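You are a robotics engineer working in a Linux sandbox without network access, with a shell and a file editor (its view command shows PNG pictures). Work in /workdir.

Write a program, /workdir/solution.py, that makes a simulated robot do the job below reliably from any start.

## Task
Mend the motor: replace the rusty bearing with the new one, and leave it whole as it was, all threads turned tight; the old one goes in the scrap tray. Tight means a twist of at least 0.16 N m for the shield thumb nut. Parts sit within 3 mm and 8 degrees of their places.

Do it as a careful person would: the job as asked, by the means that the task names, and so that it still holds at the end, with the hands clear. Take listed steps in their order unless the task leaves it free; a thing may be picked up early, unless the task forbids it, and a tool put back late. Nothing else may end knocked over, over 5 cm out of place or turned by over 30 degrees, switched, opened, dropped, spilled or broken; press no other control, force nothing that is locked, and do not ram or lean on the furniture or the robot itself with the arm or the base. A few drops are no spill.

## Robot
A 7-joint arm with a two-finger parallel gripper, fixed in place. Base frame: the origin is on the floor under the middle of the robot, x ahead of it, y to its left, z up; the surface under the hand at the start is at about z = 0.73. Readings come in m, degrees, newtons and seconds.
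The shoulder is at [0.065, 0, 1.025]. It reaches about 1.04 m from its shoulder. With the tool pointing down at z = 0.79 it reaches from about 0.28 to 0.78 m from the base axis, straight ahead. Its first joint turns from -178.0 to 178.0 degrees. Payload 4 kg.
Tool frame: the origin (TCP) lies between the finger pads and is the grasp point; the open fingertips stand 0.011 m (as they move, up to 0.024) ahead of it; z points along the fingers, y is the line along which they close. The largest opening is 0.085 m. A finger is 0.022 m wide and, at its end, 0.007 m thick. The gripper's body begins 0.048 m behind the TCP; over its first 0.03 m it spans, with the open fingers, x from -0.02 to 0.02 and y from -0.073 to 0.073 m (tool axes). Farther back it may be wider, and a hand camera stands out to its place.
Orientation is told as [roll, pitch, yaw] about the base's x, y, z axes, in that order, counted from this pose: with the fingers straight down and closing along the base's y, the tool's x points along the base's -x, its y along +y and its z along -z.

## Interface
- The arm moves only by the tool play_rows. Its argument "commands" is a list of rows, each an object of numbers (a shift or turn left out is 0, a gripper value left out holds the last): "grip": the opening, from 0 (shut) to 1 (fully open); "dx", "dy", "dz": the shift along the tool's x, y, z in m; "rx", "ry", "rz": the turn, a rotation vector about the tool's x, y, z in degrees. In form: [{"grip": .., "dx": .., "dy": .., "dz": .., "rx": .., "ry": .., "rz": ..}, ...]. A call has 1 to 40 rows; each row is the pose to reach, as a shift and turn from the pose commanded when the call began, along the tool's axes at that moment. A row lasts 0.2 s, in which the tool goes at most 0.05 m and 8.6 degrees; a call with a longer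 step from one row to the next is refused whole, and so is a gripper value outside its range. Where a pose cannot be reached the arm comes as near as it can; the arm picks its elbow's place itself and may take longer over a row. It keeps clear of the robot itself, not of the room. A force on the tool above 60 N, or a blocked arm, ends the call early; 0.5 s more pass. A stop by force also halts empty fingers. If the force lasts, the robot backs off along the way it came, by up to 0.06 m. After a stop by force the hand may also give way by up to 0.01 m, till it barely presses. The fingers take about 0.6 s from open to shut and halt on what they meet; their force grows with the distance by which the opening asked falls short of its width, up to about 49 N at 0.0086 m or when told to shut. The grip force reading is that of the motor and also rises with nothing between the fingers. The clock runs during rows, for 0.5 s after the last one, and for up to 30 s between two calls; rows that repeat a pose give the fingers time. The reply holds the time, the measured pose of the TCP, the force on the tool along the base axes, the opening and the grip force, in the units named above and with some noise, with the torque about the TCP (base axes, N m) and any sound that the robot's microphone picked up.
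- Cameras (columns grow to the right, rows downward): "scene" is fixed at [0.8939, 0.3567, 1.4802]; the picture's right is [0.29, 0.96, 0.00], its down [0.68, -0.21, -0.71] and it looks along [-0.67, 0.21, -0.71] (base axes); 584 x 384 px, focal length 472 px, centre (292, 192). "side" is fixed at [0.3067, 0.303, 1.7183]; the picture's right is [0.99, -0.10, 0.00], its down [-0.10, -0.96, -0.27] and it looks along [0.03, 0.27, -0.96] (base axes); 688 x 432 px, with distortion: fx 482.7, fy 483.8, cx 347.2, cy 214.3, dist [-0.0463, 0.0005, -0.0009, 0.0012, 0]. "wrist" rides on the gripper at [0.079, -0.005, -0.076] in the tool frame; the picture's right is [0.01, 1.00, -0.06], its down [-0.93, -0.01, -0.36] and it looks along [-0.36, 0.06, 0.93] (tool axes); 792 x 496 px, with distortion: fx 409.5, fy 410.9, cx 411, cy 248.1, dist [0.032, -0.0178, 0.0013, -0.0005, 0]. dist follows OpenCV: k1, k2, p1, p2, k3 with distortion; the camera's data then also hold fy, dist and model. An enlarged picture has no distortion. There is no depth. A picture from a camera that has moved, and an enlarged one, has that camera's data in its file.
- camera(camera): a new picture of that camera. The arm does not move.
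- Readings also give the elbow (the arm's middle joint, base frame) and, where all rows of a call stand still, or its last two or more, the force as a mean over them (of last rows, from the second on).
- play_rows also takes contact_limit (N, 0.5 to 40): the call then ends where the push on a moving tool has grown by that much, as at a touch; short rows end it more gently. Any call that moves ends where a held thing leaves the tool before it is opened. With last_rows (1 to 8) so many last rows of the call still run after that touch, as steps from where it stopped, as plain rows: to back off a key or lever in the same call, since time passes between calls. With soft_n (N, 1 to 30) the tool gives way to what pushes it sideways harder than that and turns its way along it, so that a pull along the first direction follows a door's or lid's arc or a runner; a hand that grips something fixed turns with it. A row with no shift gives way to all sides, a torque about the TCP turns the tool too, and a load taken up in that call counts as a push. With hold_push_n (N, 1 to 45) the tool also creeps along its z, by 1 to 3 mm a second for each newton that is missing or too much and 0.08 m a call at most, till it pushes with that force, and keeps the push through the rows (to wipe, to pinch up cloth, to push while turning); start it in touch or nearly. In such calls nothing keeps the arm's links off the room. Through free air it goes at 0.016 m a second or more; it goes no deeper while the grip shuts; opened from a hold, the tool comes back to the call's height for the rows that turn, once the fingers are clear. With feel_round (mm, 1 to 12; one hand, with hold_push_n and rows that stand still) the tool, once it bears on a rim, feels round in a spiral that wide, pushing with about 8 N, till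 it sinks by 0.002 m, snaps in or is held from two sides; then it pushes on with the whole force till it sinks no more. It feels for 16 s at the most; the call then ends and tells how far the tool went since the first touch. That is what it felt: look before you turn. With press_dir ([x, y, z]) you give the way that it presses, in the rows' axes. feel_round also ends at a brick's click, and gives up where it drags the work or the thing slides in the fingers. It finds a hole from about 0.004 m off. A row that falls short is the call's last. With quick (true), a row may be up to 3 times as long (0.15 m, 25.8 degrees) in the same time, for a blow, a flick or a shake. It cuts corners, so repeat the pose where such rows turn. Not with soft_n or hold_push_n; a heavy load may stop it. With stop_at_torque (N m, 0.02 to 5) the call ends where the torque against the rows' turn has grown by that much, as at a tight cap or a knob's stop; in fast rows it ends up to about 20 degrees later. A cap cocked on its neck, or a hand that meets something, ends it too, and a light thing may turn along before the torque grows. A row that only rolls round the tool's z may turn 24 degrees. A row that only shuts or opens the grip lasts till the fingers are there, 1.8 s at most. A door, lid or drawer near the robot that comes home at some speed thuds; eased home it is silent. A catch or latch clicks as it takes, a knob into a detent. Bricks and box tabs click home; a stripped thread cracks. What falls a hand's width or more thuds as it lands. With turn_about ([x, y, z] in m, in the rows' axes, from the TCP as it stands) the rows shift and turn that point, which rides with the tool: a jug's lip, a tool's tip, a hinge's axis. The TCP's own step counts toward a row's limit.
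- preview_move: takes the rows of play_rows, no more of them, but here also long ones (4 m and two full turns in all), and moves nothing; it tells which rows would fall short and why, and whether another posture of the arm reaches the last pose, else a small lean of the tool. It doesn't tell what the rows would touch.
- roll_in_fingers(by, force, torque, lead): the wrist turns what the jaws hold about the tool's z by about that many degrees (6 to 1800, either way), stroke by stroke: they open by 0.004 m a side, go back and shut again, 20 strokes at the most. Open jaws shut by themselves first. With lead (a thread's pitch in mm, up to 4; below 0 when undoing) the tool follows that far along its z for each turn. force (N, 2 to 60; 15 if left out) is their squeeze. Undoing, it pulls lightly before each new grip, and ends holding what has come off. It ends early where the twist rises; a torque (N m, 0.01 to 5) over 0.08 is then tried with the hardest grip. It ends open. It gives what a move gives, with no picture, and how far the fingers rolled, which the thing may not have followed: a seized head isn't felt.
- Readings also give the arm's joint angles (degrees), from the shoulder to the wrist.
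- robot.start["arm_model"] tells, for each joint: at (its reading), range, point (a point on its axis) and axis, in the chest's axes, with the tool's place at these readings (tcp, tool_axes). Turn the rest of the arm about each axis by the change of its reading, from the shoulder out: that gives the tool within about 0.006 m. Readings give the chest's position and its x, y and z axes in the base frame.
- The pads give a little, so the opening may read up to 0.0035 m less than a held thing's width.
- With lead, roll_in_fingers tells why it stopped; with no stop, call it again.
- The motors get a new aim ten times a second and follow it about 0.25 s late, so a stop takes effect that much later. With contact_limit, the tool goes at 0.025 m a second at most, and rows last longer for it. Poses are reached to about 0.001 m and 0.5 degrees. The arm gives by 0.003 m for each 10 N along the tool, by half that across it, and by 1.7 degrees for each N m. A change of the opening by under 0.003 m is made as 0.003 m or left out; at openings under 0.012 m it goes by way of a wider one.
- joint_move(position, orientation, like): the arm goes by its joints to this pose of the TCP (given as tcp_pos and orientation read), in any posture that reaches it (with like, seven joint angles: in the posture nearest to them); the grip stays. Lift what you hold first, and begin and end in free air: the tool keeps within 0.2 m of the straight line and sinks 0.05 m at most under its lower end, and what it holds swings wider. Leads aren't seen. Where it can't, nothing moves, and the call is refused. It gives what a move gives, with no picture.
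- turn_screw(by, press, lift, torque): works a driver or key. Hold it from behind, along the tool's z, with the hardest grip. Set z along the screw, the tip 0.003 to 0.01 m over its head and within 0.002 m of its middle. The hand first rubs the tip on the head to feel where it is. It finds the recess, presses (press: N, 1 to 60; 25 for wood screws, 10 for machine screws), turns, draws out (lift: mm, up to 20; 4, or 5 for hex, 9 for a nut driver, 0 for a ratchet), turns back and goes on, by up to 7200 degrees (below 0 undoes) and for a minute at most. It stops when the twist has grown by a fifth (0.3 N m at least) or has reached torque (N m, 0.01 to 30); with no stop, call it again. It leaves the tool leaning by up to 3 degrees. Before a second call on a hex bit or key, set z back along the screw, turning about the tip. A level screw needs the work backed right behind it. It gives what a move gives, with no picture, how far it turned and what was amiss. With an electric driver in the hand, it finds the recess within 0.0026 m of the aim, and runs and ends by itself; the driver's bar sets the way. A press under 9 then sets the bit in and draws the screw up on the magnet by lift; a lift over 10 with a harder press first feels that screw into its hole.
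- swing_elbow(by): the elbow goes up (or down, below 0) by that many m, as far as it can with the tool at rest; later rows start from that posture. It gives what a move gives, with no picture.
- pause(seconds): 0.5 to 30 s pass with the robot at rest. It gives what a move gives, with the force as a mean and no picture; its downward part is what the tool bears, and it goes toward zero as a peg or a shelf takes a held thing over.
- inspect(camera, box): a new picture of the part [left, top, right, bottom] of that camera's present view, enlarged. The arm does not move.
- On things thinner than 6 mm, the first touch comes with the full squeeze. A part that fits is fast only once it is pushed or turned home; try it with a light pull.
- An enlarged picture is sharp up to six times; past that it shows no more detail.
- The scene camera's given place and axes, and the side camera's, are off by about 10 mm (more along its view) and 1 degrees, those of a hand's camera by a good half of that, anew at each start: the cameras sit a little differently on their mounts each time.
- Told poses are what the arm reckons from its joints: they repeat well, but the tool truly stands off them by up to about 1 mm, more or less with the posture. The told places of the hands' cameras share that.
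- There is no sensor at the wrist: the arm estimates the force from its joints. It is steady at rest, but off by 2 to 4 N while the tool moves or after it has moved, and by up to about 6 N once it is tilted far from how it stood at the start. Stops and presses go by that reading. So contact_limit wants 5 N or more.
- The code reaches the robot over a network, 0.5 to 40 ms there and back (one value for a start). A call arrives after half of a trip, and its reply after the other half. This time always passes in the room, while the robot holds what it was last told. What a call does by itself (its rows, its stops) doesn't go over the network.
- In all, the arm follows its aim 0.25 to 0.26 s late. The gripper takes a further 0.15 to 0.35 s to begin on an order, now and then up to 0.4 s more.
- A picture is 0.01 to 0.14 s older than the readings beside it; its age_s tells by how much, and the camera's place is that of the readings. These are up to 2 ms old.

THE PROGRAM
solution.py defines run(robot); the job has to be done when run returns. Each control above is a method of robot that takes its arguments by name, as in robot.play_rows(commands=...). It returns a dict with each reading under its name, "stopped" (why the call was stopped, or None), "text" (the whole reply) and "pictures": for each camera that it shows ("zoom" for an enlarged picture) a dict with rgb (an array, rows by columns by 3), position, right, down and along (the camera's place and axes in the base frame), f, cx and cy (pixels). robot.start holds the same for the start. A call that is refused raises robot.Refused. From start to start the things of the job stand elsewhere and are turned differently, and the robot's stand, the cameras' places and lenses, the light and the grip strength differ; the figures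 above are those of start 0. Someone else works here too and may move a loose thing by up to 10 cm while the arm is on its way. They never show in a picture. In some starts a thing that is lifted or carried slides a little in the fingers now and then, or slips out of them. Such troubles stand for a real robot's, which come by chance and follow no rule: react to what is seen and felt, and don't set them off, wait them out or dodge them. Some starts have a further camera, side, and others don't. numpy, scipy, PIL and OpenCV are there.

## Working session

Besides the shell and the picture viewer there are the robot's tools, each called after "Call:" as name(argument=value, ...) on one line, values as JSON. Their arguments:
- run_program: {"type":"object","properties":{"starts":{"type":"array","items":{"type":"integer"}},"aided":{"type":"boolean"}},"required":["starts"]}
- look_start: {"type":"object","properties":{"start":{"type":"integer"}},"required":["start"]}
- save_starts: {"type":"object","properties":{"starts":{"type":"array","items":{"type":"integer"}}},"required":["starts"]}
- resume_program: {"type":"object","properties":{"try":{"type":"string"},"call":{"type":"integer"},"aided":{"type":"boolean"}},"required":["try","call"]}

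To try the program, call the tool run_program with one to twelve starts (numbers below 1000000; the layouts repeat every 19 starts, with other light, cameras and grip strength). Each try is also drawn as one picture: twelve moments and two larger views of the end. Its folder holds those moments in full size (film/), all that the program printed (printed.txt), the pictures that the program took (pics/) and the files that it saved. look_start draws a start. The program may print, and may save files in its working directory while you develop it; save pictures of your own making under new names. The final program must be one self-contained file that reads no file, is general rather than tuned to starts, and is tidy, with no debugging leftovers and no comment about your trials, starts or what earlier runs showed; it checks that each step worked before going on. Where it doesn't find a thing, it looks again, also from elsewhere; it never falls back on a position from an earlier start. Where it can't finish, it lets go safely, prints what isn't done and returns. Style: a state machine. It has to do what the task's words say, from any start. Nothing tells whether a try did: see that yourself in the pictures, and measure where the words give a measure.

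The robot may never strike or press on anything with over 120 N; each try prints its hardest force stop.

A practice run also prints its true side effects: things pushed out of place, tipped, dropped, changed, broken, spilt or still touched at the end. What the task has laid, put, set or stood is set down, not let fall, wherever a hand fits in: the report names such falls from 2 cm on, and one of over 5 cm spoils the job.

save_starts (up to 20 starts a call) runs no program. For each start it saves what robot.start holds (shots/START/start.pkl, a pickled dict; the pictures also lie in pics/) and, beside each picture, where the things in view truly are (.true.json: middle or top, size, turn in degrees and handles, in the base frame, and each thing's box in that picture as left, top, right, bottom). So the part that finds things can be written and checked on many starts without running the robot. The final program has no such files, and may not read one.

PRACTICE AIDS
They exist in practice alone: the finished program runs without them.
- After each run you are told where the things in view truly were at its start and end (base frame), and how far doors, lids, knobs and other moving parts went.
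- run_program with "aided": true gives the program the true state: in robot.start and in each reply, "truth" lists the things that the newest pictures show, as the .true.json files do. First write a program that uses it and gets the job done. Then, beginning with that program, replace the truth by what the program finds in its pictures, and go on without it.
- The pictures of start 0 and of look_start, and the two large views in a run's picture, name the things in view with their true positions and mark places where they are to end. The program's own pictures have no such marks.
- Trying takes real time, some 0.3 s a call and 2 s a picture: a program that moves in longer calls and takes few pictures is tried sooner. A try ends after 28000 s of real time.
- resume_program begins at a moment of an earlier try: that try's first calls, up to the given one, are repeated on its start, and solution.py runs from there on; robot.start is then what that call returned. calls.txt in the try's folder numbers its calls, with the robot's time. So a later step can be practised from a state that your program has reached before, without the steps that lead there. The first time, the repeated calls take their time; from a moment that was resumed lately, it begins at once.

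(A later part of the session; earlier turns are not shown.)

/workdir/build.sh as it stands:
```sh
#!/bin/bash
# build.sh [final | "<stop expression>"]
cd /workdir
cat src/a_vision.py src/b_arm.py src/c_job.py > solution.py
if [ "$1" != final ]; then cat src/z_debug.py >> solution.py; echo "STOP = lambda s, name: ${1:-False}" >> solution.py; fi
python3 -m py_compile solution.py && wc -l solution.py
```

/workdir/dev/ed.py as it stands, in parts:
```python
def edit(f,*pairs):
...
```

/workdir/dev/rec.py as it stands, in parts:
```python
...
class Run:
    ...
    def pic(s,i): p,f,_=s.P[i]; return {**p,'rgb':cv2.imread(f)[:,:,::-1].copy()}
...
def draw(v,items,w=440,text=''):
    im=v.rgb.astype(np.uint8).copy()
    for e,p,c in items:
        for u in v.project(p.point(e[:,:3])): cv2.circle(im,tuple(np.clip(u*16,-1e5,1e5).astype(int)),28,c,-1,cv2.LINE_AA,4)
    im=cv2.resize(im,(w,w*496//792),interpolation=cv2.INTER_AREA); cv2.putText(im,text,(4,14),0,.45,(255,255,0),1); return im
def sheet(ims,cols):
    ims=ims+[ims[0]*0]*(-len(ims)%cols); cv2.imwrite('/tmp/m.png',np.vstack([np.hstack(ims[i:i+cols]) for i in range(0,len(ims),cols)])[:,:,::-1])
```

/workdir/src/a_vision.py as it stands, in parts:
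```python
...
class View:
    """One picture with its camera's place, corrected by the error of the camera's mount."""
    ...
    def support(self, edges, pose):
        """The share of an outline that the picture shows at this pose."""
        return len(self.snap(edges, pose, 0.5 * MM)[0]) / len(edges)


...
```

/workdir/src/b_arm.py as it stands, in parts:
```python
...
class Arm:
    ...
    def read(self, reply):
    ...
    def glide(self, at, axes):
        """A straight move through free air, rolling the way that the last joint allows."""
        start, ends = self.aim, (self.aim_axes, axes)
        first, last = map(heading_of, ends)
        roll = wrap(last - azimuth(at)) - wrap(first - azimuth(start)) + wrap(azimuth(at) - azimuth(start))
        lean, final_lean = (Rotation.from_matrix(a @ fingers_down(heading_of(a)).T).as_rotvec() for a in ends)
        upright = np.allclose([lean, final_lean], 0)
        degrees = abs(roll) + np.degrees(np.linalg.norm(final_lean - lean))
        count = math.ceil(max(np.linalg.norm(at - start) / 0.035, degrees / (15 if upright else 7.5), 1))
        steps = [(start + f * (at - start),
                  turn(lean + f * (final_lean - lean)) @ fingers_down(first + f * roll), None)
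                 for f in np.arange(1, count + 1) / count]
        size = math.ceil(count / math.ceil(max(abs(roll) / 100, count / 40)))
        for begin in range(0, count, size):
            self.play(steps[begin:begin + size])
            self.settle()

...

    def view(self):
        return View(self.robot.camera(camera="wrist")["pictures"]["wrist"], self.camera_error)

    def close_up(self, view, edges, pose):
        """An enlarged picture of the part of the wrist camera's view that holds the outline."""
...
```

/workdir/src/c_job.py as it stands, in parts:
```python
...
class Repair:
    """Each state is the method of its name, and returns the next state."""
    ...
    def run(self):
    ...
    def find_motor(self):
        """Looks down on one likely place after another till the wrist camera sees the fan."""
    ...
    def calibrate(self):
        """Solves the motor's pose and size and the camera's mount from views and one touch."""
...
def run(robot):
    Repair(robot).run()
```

Call:
run_program(starts=[1,2,3,6,29,0,5,7,8,9], aided=true)

```text
start 1: the program ran to its end; ended at 363 s after 190 calls; force stops 0; side effects: motor nut0 is still touched; picture: runs/016_start1/film.png
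truly, at the start (base frame, m): new bearing middle [0.235, 0.486, 0.745], turned 57.0 degrees; motor end shield middle [0.083, 0.636, 0.819], turned 15.0 degrees; motor fan middle [0.082, 0.643, 0.846], turned 15.0 degrees; shield thumb nut middle [0.024, 0.621, 0.824], turned -38.0 degrees; shield thumb nut middle [0.143, 0.652, 0.822], turned 15.0 degrees; shaft cap middle [0.083, 0.636, 0.876], turned 15.0 degrees; motor scrap top [0.368, 0.616, 0.755], turned 15.0 degrees
truly, at the end (base frame, m): new bearing middle [0.235, 0.486, 0.745], turned 57.0 degrees; motor end shield middle [0.083, 0.635, 0.819], turned 13.0 degrees; motor fan middle [-0.07, 0.503, 0.774], turned 14.0 degrees; shield thumb nut middle [0.023, 0.621, 0.918], turned -31.0 degrees; shield thumb nut middle [0.2, 0.689, 0.76], turned -43.0 degrees; shaft cap middle [0.215, 0.557, 0.759], turned 16.0 degrees; rusty bearing middle [0.083, 0.635, 0.818], turned 14.0 degrees; motor scrap top [0.368, 0.616, 0.755], turned 15.0 degrees; fan motor middle [0.083, 0.635, 0.815], turned 14.0 degrees; motor job board middle [0.086, 0.627, 0.746], turned 15.0 degrees; motor leaflet middle [0.111, 0.932, 0.873], turned 21.0 degrees; scrap tray middle [0.368, 0.616, 0.762], turned 15.0 degrees
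TAKE_OFF, second nut: row 1 steps farther than a row can; nothing moved
TAKE_OFF, first nut: row 1 steps farther than a row can; nothing moved
PARK, first nut: row 1 steps farther than a row can; nothing moved
PARK, first nut: row 1 steps farther than a row can; nothing moved
PARK, first nut: row 1 steps farther than a row can; nothing moved
PARK, first nut: row 1 steps farther than a row can; nothing moved
PARK, first nut: row 1 steps farther than a row can; nothing moved
Not done: the new bearing is not in place; the first nut is not in place; the second nut is not in place; the fan is not in place; the cap is not in place; the rusty bearing is not in the tray
sim 362.8 real 521 calls 183 pics 46

start 2: the program ran to its end; ended at 44 s after 69 calls; force stops 0; side effects: none; picture: runs/016_start2/film.png
truly, at the start (base frame, m): new bearing middle [0.584, 0.349, 0.745], turned -8.0 degrees; motor end shield middle [0.451, 0.468, 0.807], turned -8.0 degrees; motor fan middle [0.452, 0.475, 0.833], turned -8.0 degrees; shield thumb nut middle [0.391, 0.477, 0.811], turned -35.0 degrees; shield thumb nut middle [0.511, 0.46, 0.81], turned -8.0 degrees; shaft cap middle [0.451, 0.468, 0.863], turned -8.0 degrees; motor scrap top [0.699, 0.332, 0.744], turned -8.0 degrees; fan motor middle [0.451, 0.468, 0.803], turned -8.0 degrees; blue shirt middle [0.0, 0.718, 0.776], its own corners (two of the hem, then the upper outer ends) [[0.095, 0.713, 0.736], [-0.013, 0.701, 0.734], [0.098, 0.834, 0.744], [0.06, 0.649, 0.733]], the middle of its top edge [-0.104, 0.766, 0.737], 12% lying open; motor job board middle [0.45, 0.459, 0.734], turned -8.0 degrees
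truly, at the end (base frame, m): new bearing middle [0.584, 0.349, 0.745], turned -8.0 degrees; motor end shield middle [0.451, 0.468, 0.807], turned -8.0 degrees; motor fan middle [0.452, 0.475, 0.833], turned -8.0 degrees; shield thumb nut middle [0.391, 0.477, 0.811], turned -35.0 degrees; shield thumb nut middle [0.511, 0.46, 0.81], turned -8.0 degrees; shaft cap middle [0.451, 0.468, 0.863], turned -8.0 degrees; motor scrap top [0.699, 0.332, 0.744], turned -8.0 degrees; fan motor middle [0.451, 0.468, 0.803], turned -8.0 degrees; motor job board middle [0.45, 0.459, 0.734], turned -8.0 degrees; motor leaflet middle [0.425, 0.763, 0.861], turned -13.0 degrees; scrap tray middle [0.699, 0.332, 0.751], turned -8.0 degrees
CALIBRATE, motor: row 1 steps farther than a row can; nothing moved
CALIBRATE, motor: row 1 steps farther than a row can; nothing moved
CALIBRATE, motor: row 1 steps farther than a row can; nothing moved
CALIBRATE, motor: row 1 steps farther than a row can; nothing moved
CALIBRATE, motor: row 1 steps farther than a row can; nothing moved
Not done: the new bearing is not in place; the rusty bearing is not in the tray
sim 43.2 real 59 calls 64 pics 35

start 3: the program ran to its end; ended at 39 s after 64 calls; force stops 0; side effects: none; picture: runs/016_start3/film.png
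truly, at the start (base frame, m): new bearing middle [0.532, 0.345, 0.755], turned -3.0 degrees; motor end shield middle [0.378, 0.449, 0.818], turned -3.0 degrees; motor fan middle [0.378, 0.456, 0.845], turned -3.0 degrees; shield thumb nut middle [0.439, 0.446, 0.821], turned -3.0 degrees; shaft cap middle [0.378, 0.449, 0.876], turned -3.0 degrees; motor scrap top [0.657, 0.346, 0.754], turned -177.0 degrees; fan motor middle [0.378, 0.449, 0.814], turned -3.0 degrees; motor job board middle [0.377, 0.439, 0.744], turned -3.0 degrees
truly, at the end (base frame, m): new bearing middle [0.532, 0.345, 0.755], turned -3.0 degrees; motor end shield middle [0.378, 0.449, 0.818], turned -3.0 degrees; motor fan middle [0.378, 0.456, 0.845], turned -3.0 degrees; shield thumb nut middle [0.316, 0.452, 0.822], turned 143.0 degrees; shield thumb nut middle [0.439, 0.446, 0.821], turned -3.0 degrees; shaft cap middle [0.378, 0.449, 0.876], turned -3.0 degrees; motor scrap top [0.657, 0.346, 0.754], turned -177.0 degrees; fan motor middle [0.378, 0.449, 0.814], turned -3.0 degrees; motor job board middle [0.377, 0.439, 0.744], turned -3.0 degrees; motor leaflet middle [0.364, 0.716, 0.871], turned -1.0 degrees; scrap tray middle [0.657, 0.346, 0.761], turned -177.0 degrees
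CALIBRATE, motor: row 1 steps farther than a row can; nothing moved
CALIBRATE, motor: row 1 steps farther than a row can; nothing moved
CALIBRATE, motor: row 1 steps farther than a row can; nothing moved
CALIBRATE, motor: row 1 steps farther than a row can; nothing moved
CALIBRATE, motor: row 1 steps farther than a row can; nothing moved
Not done: the new bearing is not in place; the rusty bearing is not in the tray
sim 38.5 real 53 calls 59 pics 34

start 6: the program ran to its end; ended at 63 s after 77 calls; force stops 0; side effects: none; picture: runs/016_start6/film.png
truly, at the start (base frame, m): new bearing middle [0.525, 0.51, 0.748], turned 4.0 degrees; motor end shield middle [0.361, 0.596, 0.81], turned 4.0 degrees; motor fan middle [0.36, 0.603, 0.837], turned 4.0 degrees; shield thumb nut middle [0.422, 0.601, 0.814], turned -16.0 degrees; shaft cap middle [0.361, 0.596, 0.867], turned 4.0 degrees; motor scrap top [0.657, 0.526, 0.748], turned -69.0 degrees
truly, at the end (base frame, m): new bearing middle [0.525, 0.51, 0.748], turned 4.0 degrees; motor end shield middle [0.361, 0.596, 0.81], turned 4.0 degrees; motor fan middle [0.36, 0.603, 0.837], turned 4.0 degrees; shield thumb nut middle [0.3, 0.591, 0.813], turned 4.0 degrees; shield thumb nut middle [0.422, 0.601, 0.814], turned -16.0 degrees; shaft cap middle [0.361, 0.596, 0.867], turned 4.0 degrees; motor scrap top [0.657, 0.526, 0.748], turned -69.0 degrees; fan motor middle [0.361, 0.596, 0.806], turned 4.0 degrees; motor job board middle [0.362, 0.586, 0.737], turned 4.0 degrees; motor leaflet middle [0.268, 0.883, 0.864], turned 12.0 degrees; scrap tray middle [0.657, 0.526, 0.755], turned -69.0 degrees
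CALIBRATE, motor: row 1 steps farther than a row can; nothing moved
CALIBRATE, motor: row 1 steps farther than a row can; nothing moved
CALIBRATE, motor: row 1 steps farther than a row can; nothing moved
CALIBRATE, motor: row 1 steps farther than a row can; nothing moved
CALIBRATE, motor: row 1 steps farther than a row can; nothing moved
Not done: the new bearing is not in place; the rusty bearing is not in the tray
sim 63.0 real 74 calls 72 pics 38

start 29: the program ran to its end; ended at 43 s after 66 calls; force stops 0; side effects: none; picture: runs/016_start29/film.png
truly, at the start (base frame, m): new bearing middle [0.191, -0.61, 0.753], turned -105.0 degrees; motor end shield middle [0.321, -0.492, 0.812], turned -105.0 degrees; motor fan middle [0.327, -0.493, 0.837], turned -105.0 degrees; shield thumb nut middle [0.336, -0.436, 0.815], turned -105.0 degrees; shield thumb nut middle [0.307, -0.547, 0.816], turned -153.0 degrees; shaft cap middle [0.321, -0.492, 0.866], turned -105.0 degrees; motor scrap top [0.162, -0.722, 0.752], turned -105.0 degrees; scrap tray middle [0.162, -0.722, 0.759], turned -105.0 degrees
truly, at the end (base frame, m): new bearing middle [0.191, -0.61, 0.753], turned -105.0 degrees; motor end shield middle [0.321, -0.492, 0.812], turned -105.0 degrees; motor fan middle [0.327, -0.493, 0.837], turned -105.0 degrees; shield thumb nut middle [0.336, -0.436, 0.815], turned -105.0 degrees; shield thumb nut middle [0.307, -0.547, 0.816], turned -153.0 degrees; shaft cap middle [0.321, -0.492, 0.866], turned -105.0 degrees; motor scrap top [0.162, -0.722, 0.752], turned -105.0 degrees; fan motor middle [0.321, -0.492, 0.808], turned -105.0 degrees; motor job board middle [0.312, -0.489, 0.743], turned -105.0 degrees;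 motor leaflet middle [0.62, -0.541, 0.87], turned -113.0 degrees; scrap tray middle [0.162, -0.722, 0.759], turned -105.0 degrees
CALIBRATE, motor: row 1 steps farther than a row can; nothing moved
CALIBRATE, motor: row 1 steps farther than a row can; nothing moved
CALIBRATE, motor: row 1 steps farther than a row can; nothing moved
CALIBRATE, motor: row 1 steps farther than a row can; nothing moved
CALIBRATE, motor: row 1 steps farther than a row can; nothing moved
Not done: the new bearing is not in place; the rusty bearing is not in the tray
sim 42.9 real 61 calls 61 pics 35

start 0: the program ran to its end; ended at 44 s after 69 calls; force stops 0; side effects: none; picture: runs/016_start0/film.png
truly, at the start (base frame, m): new bearing middle [0.418, 0.512, 0.747], turned 9.0 degrees; motor end shield middle [0.254, 0.585, 0.806], turned 9.0 degrees; motor fan middle [0.253, 0.592, 0.831], turned 9.0 degrees; shield thumb nut middle [0.197, 0.576, 0.81], turned 120.0 degrees; shield thumb nut middle [0.311, 0.595, 0.809], turned -115.0 degrees; shaft cap middle [0.254, 0.585, 0.859], turned 9.0 degrees; motor scrap top [0.533, 0.531, 0.746], turned 9.0 degrees; fan motor middle [0.254, 0.585, 0.802], turned 9.0 degrees; motor job board middle [0.256, 0.576, 0.736], turned 9.0 degrees
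truly, at the end (base frame, m): new bearing middle [0.418, 0.512, 0.747], turned 9.0 degrees; motor end shield middle [0.254, 0.585, 0.806], turned 9.0 degrees; motor fan middle [0.253, 0.592, 0.831], turned 9.0 degrees; shield thumb nut middle [0.197, 0.576, 0.81], turned 120.0 degrees; shield thumb nut middle [0.311, 0.595, 0.809], turned -115.0 degrees; shaft cap middle [0.254, 0.585, 0.859], turned 9.0 degrees; motor scrap top [0.533, 0.531, 0.746], turned 9.0 degrees; fan motor middle [0.254, 0.585, 0.802], turned 9.0 degrees; motor job board middle [0.256, 0.576, 0.736], turned 9.0 degrees; motor leaflet middle [0.227, 0.923, 0.863], turned -2.0 degrees; scrap tray middle [0.533, 0.531, 0.753], turned 9.0 degrees
CALIBRATE, motor: row 1 steps farther than a row can; nothing moved
CALIBRATE, motor: row 1 steps farther than a row can; nothing moved
CALIBRATE, motor: row 1 steps farther than a row can; nothing moved
CALIBRATE, motor: row 1 steps farther than a row can; nothing moved
CALIBRATE, motor: row 1 steps farther than a row can; nothing moved
Not done: the new bearing is not in place; the rusty bearing is not in the tray
sim 43.9 real 58 calls 64 pics 35

start 5: the program ran to its end; ended at 41 s after 66 calls; force stops 0; side effects: none; picture: runs/016_start5/film.png
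truly, at the start (base frame, m): new bearing middle [0.352, 0.492, 0.749], turned 12.0 degrees; motor end shield middle [0.178, 0.554, 0.809], turned 12.0 degrees; motor fan middle [0.176, 0.56, 0.835], turned 12.0 degrees; shield thumb nut middle [0.235, 0.566, 0.814], turned 176.0 degrees; shaft cap middle [0.178, 0.554, 0.864], turned 12.0 degrees; motor scrap top [0.486, 0.513, 0.748], turned 4.0 degrees; scrap tray middle [0.486, 0.513, 0.755], turned 4.0 degrees; fan motor middle [0.178, 0.554, 0.805], turned 12.0 degrees; motor job board middle [0.18, 0.544, 0.739], turned 12.0 degrees
truly, at the end (base frame, m): new bearing middle [0.352, 0.492, 0.749], turned 12.0 degrees; motor end shield middle [0.178, 0.554, 0.809], turned 12.0 degrees; motor fan middle [0.176, 0.56, 0.835], turned 12.0 degrees; shield thumb nut middle [0.12, 0.541, 0.812], turned 12.0 degrees; shield thumb nut middle [0.235, 0.566, 0.814], turned 176.0 degrees; shaft cap middle [0.178, 0.554, 0.864], turned 12.0 degrees; motor scrap top [0.486, 0.513, 0.748], turned 4.0 degrees; fan motor middle [0.178, 0.554, 0.805], turned 12.0 degrees; motor job board middle [0.18, 0.544, 0.739], turned 12.0 degrees; motor leaflet middle [0.21, 0.912, 0.866], turned 5.0 degrees; scrap tray middle [0.486, 0.513, 0.755], turned 4.0 degrees
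CALIBRATE, motor: row 1 steps farther than a row can; nothing moved
CALIBRATE, motor: row 1 steps farther than a row can; nothing moved
CALIBRATE, motor: row 1 steps farther than a row can; nothing moved
CALIBRATE, motor: row 1 steps farther than a row can; nothing moved
CALIBRATE, motor: row 1 steps farther than a row can; nothing moved
Not done: the new bearing is not in place; the rusty bearing is not in the tray
sim 40.9 real 56 calls 61 pics 35

start 7: the program ran to its end; ended at 40 s after 65 calls; force stops 0; side effects: none; picture: runs/016_start7/film.png
truly, at the start (base frame, m): new bearing middle [0.532, 0.406, 0.753], turned 5.0 degrees; motor end shield middle [0.367, 0.487, 0.812], turned 5.0 degrees; motor fan middle [0.367, 0.494, 0.837], turned 5.0 degrees; shield thumb nut middle [0.425, 0.492, 0.817], turned -18.0 degrees; shaft cap middle [0.367, 0.487, 0.866], turned 5.0 degrees; motor scrap top [0.652, 0.403, 0.752], turned -177.0 degrees; fan motor middle [0.367, 0.487, 0.808], turned 5.0 degrees; motor job board middle [0.368, 0.478, 0.742], turned 5.0 degrees
truly, at the end (base frame, m): new bearing middle [0.532, 0.406, 0.753], turned 5.0 degrees; motor end shield middle [0.367, 0.487, 0.812], turned 5.0 degrees; motor fan middle [0.367, 0.494, 0.837], turned 5.0 degrees; shield thumb nut middle [0.309, 0.483, 0.815], turned 5.0 degrees; shield thumb nut middle [0.425, 0.492, 0.817], turned -18.0 degrees; shaft cap middle [0.367, 0.487, 0.866], turned 5.0 degrees; motor scrap top [0.652, 0.403, 0.752], turned -177.0 degrees; fan motor middle [0.367, 0.487, 0.808], turned 5.0 degrees; motor job board middle [0.368, 0.478, 0.742], turned 5.0 degrees; motor leaflet middle [0.407, 0.765, 0.869], turned 1.0 degrees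; scrap tray middle [0.652, 0.403, 0.76], turned -177.0 degrees
CALIBRATE, motor: row 1 steps farther than a row can; nothing moved
CALIBRATE, motor: row 1 steps farther than a row can; nothing moved
CALIBRATE, motor: row 1 steps farther than a row can; nothing moved
CALIBRATE, motor: row 1 steps farther than a row can; nothing moved
CALIBRATE, motor: row 1 steps farther than a row can; nothing moved
Not done: the new bearing is not in place; the rusty bearing is not in the tray
sim 40.1 real 55 calls 60 pics 35

start 8: the program ran to its end; ended at 39 s after 65 calls; force stops 0; side effects: none; picture: runs/016_start8/film.png
truly, at the start (base frame, m): new bearing middle [0.431, 0.47, 0.748], turned 13.0 degrees; motor end shield middle [0.264, 0.528, 0.806], turned 13.0 degrees; motor fan middle [0.263, 0.534, 0.831], turned 13.0 degrees; shield thumb nut middle [0.32, 0.541, 0.809], turned 13.0 degrees; shaft cap middle [0.264, 0.528, 0.86], turned 13.0 degrees; motor scrap top [0.544, 0.497, 0.747], turned 13.0 degrees; fan motor middle [0.264, 0.528, 0.802], turned 13.0 degrees; motor job board middle [0.266, 0.519, 0.738], turned 13.0 degrees
truly, at the end (base frame, m): new bearing middle [0.431, 0.47, 0.748], turned 13.0 degrees; motor end shield middle [0.264, 0.528, 0.806], turned 13.0 degrees; motor fan middle [0.263, 0.534, 0.831], turned 13.0 degrees; shield thumb nut middle [0.209, 0.515, 0.809], turned 13.0 degrees; shield thumb nut middle [0.32, 0.541, 0.809], turned 13.0 degrees; shaft cap middle [0.264, 0.528, 0.86], turned 13.0 degrees; motor scrap top [0.544, 0.497, 0.747], turned 13.0 degrees; fan motor middle [0.264, 0.528, 0.802], turned 13.0 degrees; motor job board middle [0.266, 0.519, 0.738], turned 13.0 degrees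; motor leaflet middle [0.135, 0.803, 0.865], turned 6.0 degrees; scrap tray middle [0.544, 0.497, 0.754], turned 13.0 degrees
CALIBRATE, motor: row 1 steps farther than a row can; nothing moved
CALIBRATE, motor: row 1 steps farther than a row can; nothing moved
CALIBRATE, motor: row 1 steps farther than a row can; nothing moved
CALIBRATE, motor: row 1 steps farther than a row can; nothing moved
CALIBRATE, motor: row 1 steps farther than a row can; nothing moved
Not done: the new bearing is not in place; the rusty bearing is not in the tray
sim 38.5 real 55 calls 60 pics 35

start 9: the program ran to its end; ended at 67 s after 75 calls; force stops 0; side effects: none; picture: runs/016_start9/film.png
truly, at the start (base frame, m): new bearing middle [0.376, 0.551, 0.742], turned 4.0 degrees; motor end shield middle [0.213, 0.633, 0.807], turned 4.0 degrees; motor fan middle [0.212, 0.64, 0.835], turned 4.0 degrees; shaft cap middle [0.213, 0.633, 0.867], turned 4.0 degrees; motor scrap top [0.509, 0.567, 0.74], turned 102.0 degrees
truly, at the end (base frame, m): new bearing middle [0.376, 0.551, 0.742], turned 4.0 degrees; motor end shield middle [0.213, 0.633, 0.807], turned 4.0 degrees; motor fan middle [0.212, 0.64, 0.835], turned 4.0 degrees; shield thumb nut middle [0.149, 0.628, 0.81], turned 4.0 degrees; shaft cap middle [0.213, 0.633, 0.867], turned 4.0 degrees; motor scrap top [0.509, 0.567, 0.74], turned 102.0 degrees; fan motor middle [0.213, 0.633, 0.803], turned 4.0 degrees; motor job board middle [0.213, 0.623, 0.731], turned 4.0 degrees; scrap tray middle [0.509, 0.567, 0.747], turned 102.0 degrees; motor leaflet middle [0.242, 0.973, 0.857], turned 5.0 degrees
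CALIBRATE, motor: its pictures do not agree
CALIBRATE, motor: row 1 steps farther than a row can; nothing moved
CALIBRATE, motor: row 1 steps farther than a row can; nothing moved
CALIBRATE, motor: row 1 steps farther than a row can; nothing moved
CALIBRATE, motor: row 1 steps farther than a row can; nothing moved
Not done: the new bearing is not in place; the rusty bearing is not in the tray
sim 66.5 real 74 calls 71 pics 37
```

```bash
cd /workdir && python3 -c "
import pickle
for s in (0,1):
    R=pickle.load(open(f'runs/016_start{s}/rec.pkl','rb'))
    n=0
    for name,k,rep in R:
        if name=='play_rows':
            r=k['commands'][0]
            if isinstance(rep,str) and n<3: print(s,'REF',r); n+=1
            elif not isinstance(rep,str) and abs(r['rz'])>8.7: print(s,'ok',r)
" | head -20; grep -v ' \. ' runs/016_start9/log.txt | cut -c1-220; grep -v ' \. ' runs/016_start1/log.txt | cut -c1-200 | head -50
```

```text
0 REF {'dx': 0.0, 'dy': -0.008571, 'dz': 0.0, 'rx': 0.0, 'ry': 0.0, 'rz': 12.857143}
0 REF {'dx': 0.0, 'dy': -0.008571, 'dz': 0.0, 'rx': 0.0, 'ry': 0.0, 'rz': 12.857143}
0 REF {'dx': -0.0, 'dy': -0.008571, 'dz': 0.0, 'rx': 0.0, 'ry': 0.0, 'rz': 12.857143}
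1 ok {'dx': 0.0, 'dy': 0.0, 'dz': -0.00108, 'rx': 0.0, 'ry': 0.0, 'rz': 20.0}
1 ok {'dx': 0.0, 'dy': 0.0, 'dz': -0.0002, 'rx': 0.0, 'ry': 0.0, 'rz': 20.0}
1 ok {'dx': 0.0, 'dy': 0.0, 'dz': -0.000287, 'rx': 0.0, 'ry': 0.0, 'rz': 20.0}
1 REF {'dx': 0.012331, 'dy': 1.2e-05, 'dz': 0.0, 'rx': 0.0, 'ry': 0.0, 'rz': 12.025997}
1 ok {'dx': 0.0, 'dy': 0.0, 'dz': 0.0, 'rx': 0.0, 'ry': 0.0, 'rz': 12.0}
1 ok {'dx': 0.0, 'dy': 0.0, 'dz': -6.7e-05, 'rx': 0.0, 'ry': 0.0, 'rz': -24.0}
1 REF {'dx': -0.015297, 'dy': 3.5e-05, 'dz': 0.0, 'rx': 0.0, 'ry': 0.0, 'rz': 14.986375}
1 ok {'dx': 0.0, 'dy': 0.0, 'dz': 0.0, 'rx': 0.0, 'ry': 0.0, 'rz': 15.0}
1 ok {'dx': 0.0, 'dy': 0.0, 'dz': -6.7e-05, 'rx': 0.0, 'ry': 0.0, 'rz': -24.0}
1 REF {'dx': 0.009706, 'dy': 0.030551, 'dz': 0.0, 'rx': 0.0, 'ry': 0.0, 'rz': 10.0}
   0    0.0 p0   STATE find_motor  0
   6    7.3 p3     find_motor (215.0,629.8,740.0|4.4|1.0821|0.0,0.0)
   6    7.3 p3   STATE calibrate  7
  26   31.2 p13  SETBACK calibrate its pictures do not agree
  26   31.2 p13  STATE recover  33
  26   31.2 p13  STATE find_motor  33
  33   37.9 p16    find_motor (211.9,637.8,740.0|4.4|1.0822|0.0,0.0)
  33   37.9 p16  STATE calibrate  40
  38   41.6 p19  REFUSED play_rows row 1 steps farther than a row can; nothing moved
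  38   41.6 p19  STATE recover  44
  38   41.6 p19  STATE find_motor  44
  44   46.4 p22    find_motor (211.3,638.1,740.0|4.4|1.0843|0.0,0.0)
  44   46.4 p22  STATE calibrate  50
  49   50.1 p25  REFUSED play_rows row 1 steps farther than a row can; nothing moved
  49   50.1 p25  STATE recover  54
  49   50.1 p25  STATE find_motor  54
  55   54.5 p28    find_motor (212.4,637.2,740.0|4.3|1.0795|0.0,0.0)
  55   54.5 p28  STATE calibrate  60
  60   58.2 p31  REFUSED play_rows row 1 steps farther than a row can; nothing moved
  60   58.2 p31  STATE recover  64
  60   58.2 p31  STATE find_motor  64
  66   62.7 p34    find_motor (212.0,638.3,740.0|4.4|1.0890|0.0,0.0)
  66   62.7 p34  STATE calibrate  69
  71   66.5 p37  REFUSED play_rows row 1 steps farther than a row can; nothing moved
  71   66.5 p37  STATE give_up  74
   0    0.0 p0   STATE find_motor  0
   7    9.2 p3     find_motor (91.3,639.4,740.0|15.2|1.0434|0.0,0.0)
   7    9.2 p3   STATE calibrate  8
  29   31.0 p15    calibrate (83.2,636.9,751.0|14.9|1.0239|0.0,0.0) err 0.4,1.2,-10.6,14.2,0.7,3.9 twist 0.0 true [([0.083, 0.636, 0.815], 15.0, 1.025, [0.751, 0.878])]
  29   31.0 p15  STATE survey  34
  36   39.6 p17    survey tray (368.2,617.2,772.0|14.9|1.0000|0.0,0.0) new (237.7,489.9,746.2|0.0|1.0239|0.0,0.0) spots ['-193.8,80.6', '124.5,-45.6', '125.5,20.4', '-182.9,-96.1', '106.9,-111.3']
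  36   39.6 p17  STATE choose  42
  36   39.6 p17  STATE take_off cap 42
  40   43.4 p19    locate_motor (83.1,636.8,751.0|14.9|1.0239|0.0,0.0) [('83.0,636.0,815.0', 15.0, 0)]
  45   47.5 p21    measure_hold foot 0.1,-0.0,27.6  seen 0.5,-0.1,27.7 axis -0.0,-0.5 [('83.0,636.0,876.0', 15.0, 0)]
  50   56.7 p21  STATE park cap 79
  54   59.5 p23    measure_hold foot -1.4,-0.1,30.9 SLID seen -1.0,-0.2,31.0 axis -0.7,-0.2 [('213.0,557.0,790.0', 16.0, 0)]
  57   60.3 p25    measure_hold foot -1.4,-0.1,30.9  seen -1.3,-0.1,31.7 axis -0.4,-0.1 [('215.0,556.0,792.0', 16.0, 0)]
  62   66.0 p26  STATE choose cap 95
  62   66.0 p26  STATE take_off fan 95
  68   72.9 p28    locate_motor (82.3,635.4,751.0|13.6|1.0239|0.0,0.0) [('83.0,635.0,815.0', 13.0, 0)]
  72   78.1 p29    measure_hold foot -0.1,0.0,56.0  seen -0.1,-0.3,55.8 axis 0.2,-0.1 [('81.0,642.0,846.0', 14.0, 0)]
  80   85.2 p29  STATE park fan 114
  83   88.9 p30    measure_hold foot -0.1,0.0,56.0  seen 0.0,-0.1,56.0 axis 0.1,-0.0 [('-70.0,503.0,808.0', 14.0, 0)]
  88   94.5 p31  STATE choose fan 125
  88   94.5 p31  STATE take_off second nut 125
  94   99.3 p33    locate_motor (82.5,635.5,751.0|13.4|1.0239|0.0,0.0) [('83.0,635.0,815.0', 13.0, 0)]
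  95  100.2 p33  REFUSED play_rows row 1 steps farther than a row can; nothing moved
  95  100.2 p33  STATE recover second nut 129
  97  101.6 p33  STATE choose second nut 130
  97  101.6 p33  STATE take_off second nut 130
 101  103.0 p35    locate_motor (82.4,635.4,751.0|13.5|1.0239|0.0,0.0) [('83.0,635.0,815.0', 13.0, 0)]
 106  112.4 p35    touch_top 0.63
 125  220.4 p37    measure_hold foot 0.0,0.0,27.1  seen 0.1,-0.2,27.4 axis -0.2,0.2 [('23.0,621.0,824.0', -40.0, 0), ('142.0,650.0,832.0', 17.0, 0)]
 127  222.6 p37  STATE park second nut 321
 133  229.4 p39    measure_hold foot 0.0,0.0,27.1  seen 0.0,-0.1,27.6 axis -0.4,-0.1 [('200.0,689.0,795.0', -43.0, 0)]
 138  235.7 p40  STATE choose second nut 339
 138  235.7 p40  STATE take_off first nut 339
 145  240.3 p42    locate_motor (82.7,635.4,751.0|13.5|1.0239|0.0,0.0) [('83.0,635.0,815.0', 13.0, 0)]
 146  241.2 p42  REFUSED play_rows row 1 steps farther than a row can; nothing moved
 146  241.2 p42  STATE recover first nut 344
 148  242.6 p42  STATE choose first nut 345
 148  242.6 p42  STATE take_off first nut 345
 152  244.1 p44    locate_motor (82.6,635.4,751.0|13.5|1.0239|0.0,0.0) [('83.0,635.0,815.0', 13.0, 0)]
 157  253.3 p44    touch_top 2.53
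 177  357.7 p46    measure_hold foot 0.0,0.0,27.2  seen 0.5,-0.0,26.8 axis -0.0,0.2 [('23.0,621.0,833.0', -31.0, 0), ('200.0,689.0,760.0', -43.0, 0)]
 179  360.0 p46  STATE park first nut 518
 179  360.0 p46  REFUSED play_rows row 1 steps farther than a row can; nothing moved
 179  360.0 p46  STATE recover first nut 518
 180  360.7 p46  STATE park first nut 519
 180  360.7 p46  REFUSED play_rows row 1 steps farther than a row can; nothing moved
 180  360.7 p46  STATE recover first nut 519
 181  361.4 p46  STATE park first nut 520
 181  361.4 p46  REFUSED play_rows row 1 steps farther than a row can; nothing moved
 181  361.4 p46  STATE recover first nut 520
```

```bash
cd /workdir && cat dev/rec.py && cat dev/ed.py && sed -n 1,30p runs/016_start9/log.txt | cut -c1-170; ls runs/016_start9/pics | head -16; sed -n '/take_off cap/,/STATE choose/p' runs/016_start1/log.txt | cut -c1-170
```

```text
import sys,pickle,glob,re; sys.path[:0]=['/workdir/src','/workdir/dev']
exec(''.join(open('/workdir/src/'+f).read() for f in('a_vision.py','b_arm.py','c_job.py')))
class Run:
    def __init__(s,name):
        s.d='/workdir/runs/'+name; s.R=pickle.load(open(s.d+'/rec.pkl','rb')); s.log=open(s.d+'/log.txt').read().split('\n')
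        files=sorted((f for f in glob.glob(s.d+'/pics/*.png') if not f.split('/')[-1].startswith('000')),key=lambda f:int(f.split('/')[-1].split('_')[0]))
        s.P=[None]; last=s.R[0][2]
        for n,k,r in s.R[1:]:
            if isinstance(r,str): continue
            if n not in('camera','inspect'): last=r
            for p in r['pictures'].values(): s.P.append((p,files[len(s.P)-1] if len(s.P)<=len(files) else None,last))
        l=[x for x in s.log if ' err ' in x]
        s.err=np.array(eval(l[-1].split(' err ')[1].split()[0]))/1000 if l else np.zeros(6)
        s.motor=s.pose(l[-1]) if l else None
    def pose(s,line):
        a=re.search(r'\(([-\d.,]+)\|([-\d.]+)\|([-\d.]+)\|',line); return Pose(np.array(eval(a[1]))/1000,float(a[2]),float(a[3]))
    def pic(s,i): p,f,_=s.P[i]; return {**p,'rgb':cv2.imread(f)[:,:,::-1].copy()}
    def view(s,i): return View(s.pic(i),s.err)
    def tool(s,i):
        l=s.P[i][2]; return np.array(l['tcp_pos']),Rotation.from_euler('xyz',l['orientation'],degrees=True).as_matrix()@ZERO_ORIENTATION
    def lines(s,key):
        part=state=None
        for x in s.log:
            m=re.search(r'STATE (\w+) (.*) \d+$',x)
            if m: state,part=m[1],m[2]
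            elif key in x and ' . ' not in x and 'SETBACK' not in x: yield int(re.search(r' p(\d+)',x)[1]),state,part,x
SH={'cap':CAP,'fan':FAN,'first nut':NUT,'second nut':NUT,'shield':SHIELD,'rusty bearing':BEARING,'new bearing':BEARING}
def draw(v,items,w=440,text=''):
    im=v.rgb.astype(np.uint8).copy()
    for e,p,c in items:
        for u in v.project(p.point(e[:,:3])): cv2.circle(im,tuple(np.clip(u*16,-1e5,1e5).astype(int)),28,c,-1,cv2.LINE_AA,4)
    im=cv2.resize(im,(w,w*496//792),interpolation=cv2.INTER_AREA); cv2.putText(im,text,(4,14),0,.45,(255,255,0),1); return im
def sheet(ims,cols):
    ims=ims+[ims[0]*0]*(-len(ims)%cols); cv2.imwrite('/tmp/m.png',np.vstack([np.hstack(ims[i:i+cols]) for i in range(0,len(ims),cols)])[:,:,::-1])
def edit(f,*pairs):
    f='/workdir/src/'+f; s=open(f).read()
    for p in pairs:
        if len(p)==2:
            assert s.count(p[0])==1,(s.count(p[0]),p[0]); s=s.replace(*p)
        else:
            assert s.count(p[0])==1,(s.count(p[0]),p[0]); i=s.index(p[0]); j=s.index(p[1],i+1); s=s[:i]+p[2]+s[j:]
    open(f,'w').write(s)
   0    0.0 p0   STATE find_motor  0
   1    1.3 p0       . play_ 1 62.7,371.3,1101.0 o 0.0,0.0,0.1 F 0.2,-0.2,0.1 w 85.3 0.0 j3 0   
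   4    5.7 p2       . play_ 9 208.9,635.8,1030.9 o 0.1,0.0,6.7 F 0.5,0.6,-1.4 w 85.3 0.1 j3 2   
   5    7.3 p2       . joint 0 210.0,635.1,1029.8 o 0.1,0.0,6.7 F 0.1,0.6,-0.5 w 85.3 0.0 j3 2   
   6    7.3 p3     find_motor (215.0,629.8,740.0|4.4|1.0821|0.0,0.0)
   6    7.3 p3   STATE calibrate  7
   7    9.2 p3       . play_ 3 223.2,549.7,1000.2 o 0.2,0.0,6.3 F -0.1,0.8,0.7 w 85.3 0.2 j3 -0   
  10   11.1 p5       . play_ 5 208.6,689.9,950.2 o 2.8,-0.9,6.2 F -0.3,0.3,0.8 w 85.3 0.1 j3 -0   
  12   14.6 p6       . play_ 13 214.8,630.0,950.1 o 0.1,0.1,-83.9 F 0.0,-0.4,-1.3 w 85.3 0.0 j3 13   
  15   18.2 p8       . play_ 14 206.0,709.1,1000.3 o -9.6,2.9,-173.9 F 0.2,0.2,-0.4 w 85.3 0.1 j3 24   
  18   20.3 p10      . play_ 5 221.7,560.2,959.7 o -0.1,0.2,-173.7 F -0.6,0.9,-0.5 w 85.3 0.1 j3 28   
  21   21.8 p12      . play_ 3 215.1,630.2,935.3 o 0.1,0.2,-173.7 F 0.0,0.9,0.3 w 85.3 0.1 j3 26   
  23   24.9 p13      . play_ 1 215.2,629.7,935.2 o 0.0,0.2,-173.7 F 0.6,0.6,0.5 w 6.9 0.0 j3 26   
  24   25.6 p13      . play_ 1 212.1,633.9,930.1 o -0.1,0.2,-175.6 F -0.3,-0.9,0.2 w 6.9 0.0 j3 26   
  25   30.3 p13      . play_ 38 211.8,633.3,898.6 o 0.0,0.1,-175.6 F 0.0,-0.4,0.3 w 6.9 0.3 j3 26 stopped in row 21: the force on the tool chan  
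  26   31.2 p13      . play_ 2 211.8,633.3,929.8 o -0.1,0.2,-175.6 F -0.2,0.2,-1.4 w 6.9 0.1 j3 26   
  26   31.2 p13  SETBACK calibrate its pictures do not agree
  26   31.2 p13  STATE recover  33
  26   31.2 p13  STATE find_motor  33
  27   33.0 p13      . play_ 1 211.9,633.3,929.5 o -0.1,0.2,-175.6 F -0.3,0.0,-1.3 w 84.8 0.1 j3 26   
  28   34.3 p13      . play_ 4 212.0,632.5,1029.8 o -0.1,0.2,-175.7 F 0.3,0.2,-0.1 w 84.8 0.0 j3 25   
  31   37.1 p15      . play_ 6 224.9,642.7,1030.0 o -1.9,-0.9,145.5 F 0.8,0.0,-0.4 w 84.8 0.0 j3 28   
  32   37.9 p15      . joint 0 224.4,643.0,1030.2 o -1.9,-0.9,145.6 F 0.9,0.2,-0.3 w 84.8 0.2 j3 28   
  33   37.9 p16    find_motor (211.9,637.8,740.0|4.4|1.0822|0.0,0.0)
  33   37.9 p16  STATE calibrate  40
  34   39.6 p16      . play_ 3 256.2,704.0,1000.2 o -10.3,-3.2,146.9 F -0.1,-0.4,-0.3 w 84.8 0.0 j3 27   
  37   41.6 p18      . play_ 5 178.3,586.9,949.7 o 0.0,-0.1,146.5 F 0.0,0.7,-0.8 w 84.8 0.2 j3 27   
  38   41.6 p19  REFUSED play_rows row 1 steps farther than a row can; nothing moved
  38   41.6 p19  STATE recover  44
  38   41.6 p19  STATE find_motor  44
000_scene.json
000_scene.png
000_side.json
000_side.png
000_wrist.json
000_wrist.png
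002_side.json
002_side.png
003_scene.json
003_scene.png
007_wrist.json
007_wrist.png
009_wrist.json
009_wrist.png
010_zoom.json
010_zoom.png
  36   39.6 p17  STATE take_off cap 42
  37   41.7 p17      . play_ 1 271.5,658.7,1011.0 o -5.8,3.6,-165.3 F 0.1,0.4,-0.5 w 34.7 0.1 j3 11   
  38   43.4 p17      . play_ 6 83.9,636.8,933.9 o -0.1,0.1,-165.0 F 1.2,1.0,-0.9 w 34.7 0.1 j3 12   
  40   43.4 p19    locate_motor (83.1,636.8,751.0|14.9|1.0239|0.0,0.0) [('83.0,636.0,815.0', 15.0, 0)]
  41   44.3 p19      . play_ 1 83.1,636.9,932.9 o -0.1,-0.1,-165.0 F -0.5,1.5,-1.0 w 34.7 0.2 j3 12   
  42   46.4 p19      . play_ 8 83.2,636.5,895.1 o -0.1,-0.2,-165.0 F -0.7,0.6,-0.4 w 34.7 0.0 j3 12   
  43   47.5 p19      . play_ 1 83.1,636.7,896.3 o -0.1,-0.2,-164.9 F -0.6,0.3,-0.1 w 22.2 39.4 j3 12   
  45   47.5 p21    measure_hold foot 0.1,-0.0,27.6  seen 0.5,-0.1,27.7 axis -0.0,-0.5 [('83.0,636.0,876.0', 15.0, 0)]
  46   50.1 p21      . play_ 8 82.5,636.4,897.9 o 0.2,-0.3,-165.1 F -0.6,2.1,-15.6 w 22.2 38.7 j3 12   
  47   52.7 p21      . play_ 8 84.6,636.5,900.2 o 0.1,0.1,-165.2 F 0.5,0.2,-14.6 w 22.2 38.8 j3 12   
  48   55.3 p21      . play_ 8 82.9,638.3,910.2 o -0.2,0.1,-165.1 F -0.2,-0.2,-1.4 w 22.2 38.8 j3 12  pop 
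  49   56.0 p21      . play_ 1 82.6,638.1,910.1 o -0.1,0.0,-165.0 F -0.7,0.4,-1.0 w 22.2 39.4 j3 12   
  50   56.7 p21      . play_ 1 83.1,638.2,936.5 o -0.1,0.0,-165.0 F -0.3,0.4,-1.9 w 22.2 39.0 j3 12   
  50   56.7 p21  STATE park cap 79
  51   58.2 p21      . play_ 5 214.6,557.1,936.9 o -0.2,-0.1,-164.9 F 0.0,0.5,-1.0 w 22.2 38.6 j3 11   
  52   59.5 p21      . play_ 4 215.0,557.2,813.7 o -0.2,0.0,-165.0 F -0.1,-0.3,0.6 w 22.2 39.0 j3 11   
  54   59.5 p23    measure_hold foot -1.4,-0.1,30.9 SLID seen -1.0,-0.2,31.0 axis -0.7,-0.2 [('213.0,557.0,790.0', 16.0, 0)]
  55   60.3 p23      . play_ 1 217.0,557.3,816.6 o 0.2,-0.6,-165.0 F -0.6,0.2,-0.3 w 22.2 39.2 j3 11   
  57   60.3 p25    measure_hold foot -1.4,-0.1,30.9  seen -1.3,-0.1,31.7 axis -0.4,-0.1 [('215.0,556.0,792.0', 16.0, 0)]
  58   62.1 p25      . play_ 6 217.2,557.0,787.9 o 0.2,-0.6,-165.0 F -0.7,0.2,0.0 w 22.2 39.0 j3 10   
  59   63.8 p25      . play_ 11 217.2,557.8,783.3 o 0.2,-0.6,-165.0 F 0.7,-0.4,1.2 w 22.2 38.9 j3 10 stopped in row 6: the force on the tool chang  
  60   64.9 p25      . play_ 1 217.2,557.8,783.2 o 0.2,-0.6,-165.0 F 0.8,-0.2,0.6 w 34.7 0.0 j3 10   
  61   66.0 p25      . play_ 3 216.4,557.3,851.5 o 0.2,-0.6,-165.0 F 0.9,-0.3,-0.6 w 34.7 0.0 j3 11   
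  62   66.0 p26  STATE choose cap 95
```

```bash
cd /workdir/dev && cat >> rec.py <<'EOF'
class Replay:
    class Refused(Exception): pass
    def __init__(s,run): s.run=run; s.i=1; s.p=1; s.start=run.R[0][2]
    def __getattr__(s,name):
        def call(**k):
            n,_,r=s.run.R[s.i]; s.i+=1
            assert n==name,(n,name,s.i)
            if isinstance(r,str): raise s.Refused(r)
            r=dict(r); pics={}
            for c in r['pictures']: pics[c]=s.run.pic(s.p); s.p+=1
            r['pictures']=pics; return r
        return call
EOF
python3 - <<'EOF'
from rec import *
r=Run('016_start9'); J=Repair(Replay(r))
old=View.support
J.find_motor()
import traceback,sys
try: J.calibrate()
except Setback:
    tb=sys.exc_info()[2].tb_next; L=tb.tb_frame.f_locals
    print(J.motor, L['views'][0].error*1000)
    print([round(v.support(L['edges'],J.motor),2) for v in L['views']])
    sheet([draw(v,[(L['edges'],J.motor,(255,0,0))],520) for v in L['views']],3)
EOF
```

```text
Pose(at=array([0.21212826, 0.63326892, 0.73584679]), yaw=np.float64(4.503184081192147), size=np.float64(1.068316885753887), tilt=(np.float64(0.0), np.float64(0.0))) [ 1.70889184 -2.2269426   0.96885178 -0.84604389  7.72500955  0.6416009 ]
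[0.74, 0.39, 0.73, 0.73, 0.79, 0.76]
```

View /tmp/m.png

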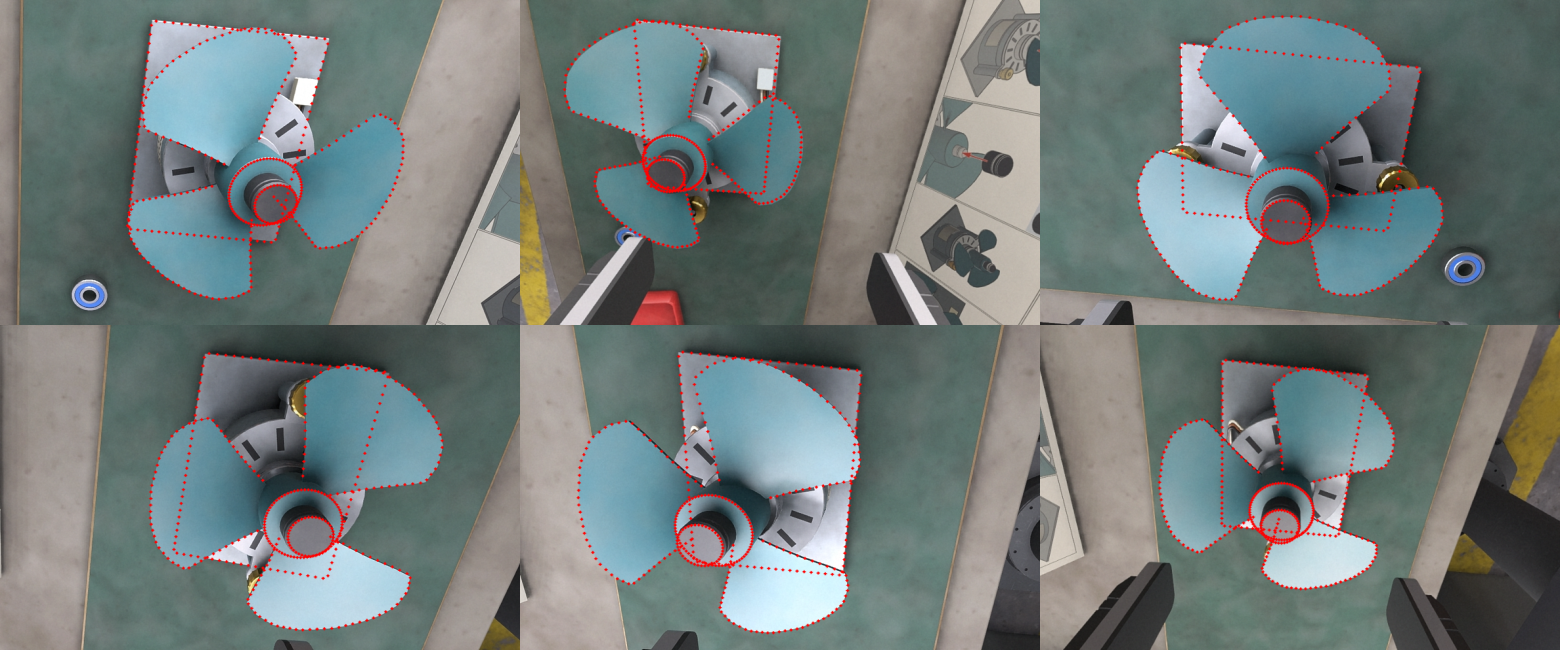

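```bash
cd /workdir && python3 - <<'EOF'
import sys; sys.path.insert(0,'dev')
from ed import edit
edit('b_arm.py',
("""        upright = np.allclose([lean, final_lean], 0)
""",""),
("degrees / (15 if upright else 7.5), 1))","degrees / 8, 1))"),
("""    def view(self):
""","""    def view(self):
        \"\"\"The wrist camera's picture, once the arm has come to rest.\"\"\"
        self.read(self.robot.pause(seconds=0.5))
"""))
EOF
./build.sh; python3 -c "
import pickle
R=pickle.load(open('/workdir/runs/016_start1/rec.pkl','rb'))
for n,k,r in R:
    if n=='inspect': print({a:b for a,b in r.items() if a not in('truth',)}); break
"
```

```text
1283 solution.py
{'stopped': None, 'text': '1.74 times; it has an f, cx and cy of its own', '1.74 times; it has an f, cx and cy of its own': '', 'pictures': {'zoom': {'position': array([0.0348, 0.5428, 1.0797]), 'right': array([-0.3775,  0.926 , -0.0048]), 'down': array([0.8482, 0.3479, 0.3993]), 'along': array([ 0.3715,  0.1467, -0.9168]), 'f': 659.5, 'cx': 203.7, 'cy': 325.6, 'age_s': 0.014}}}
```

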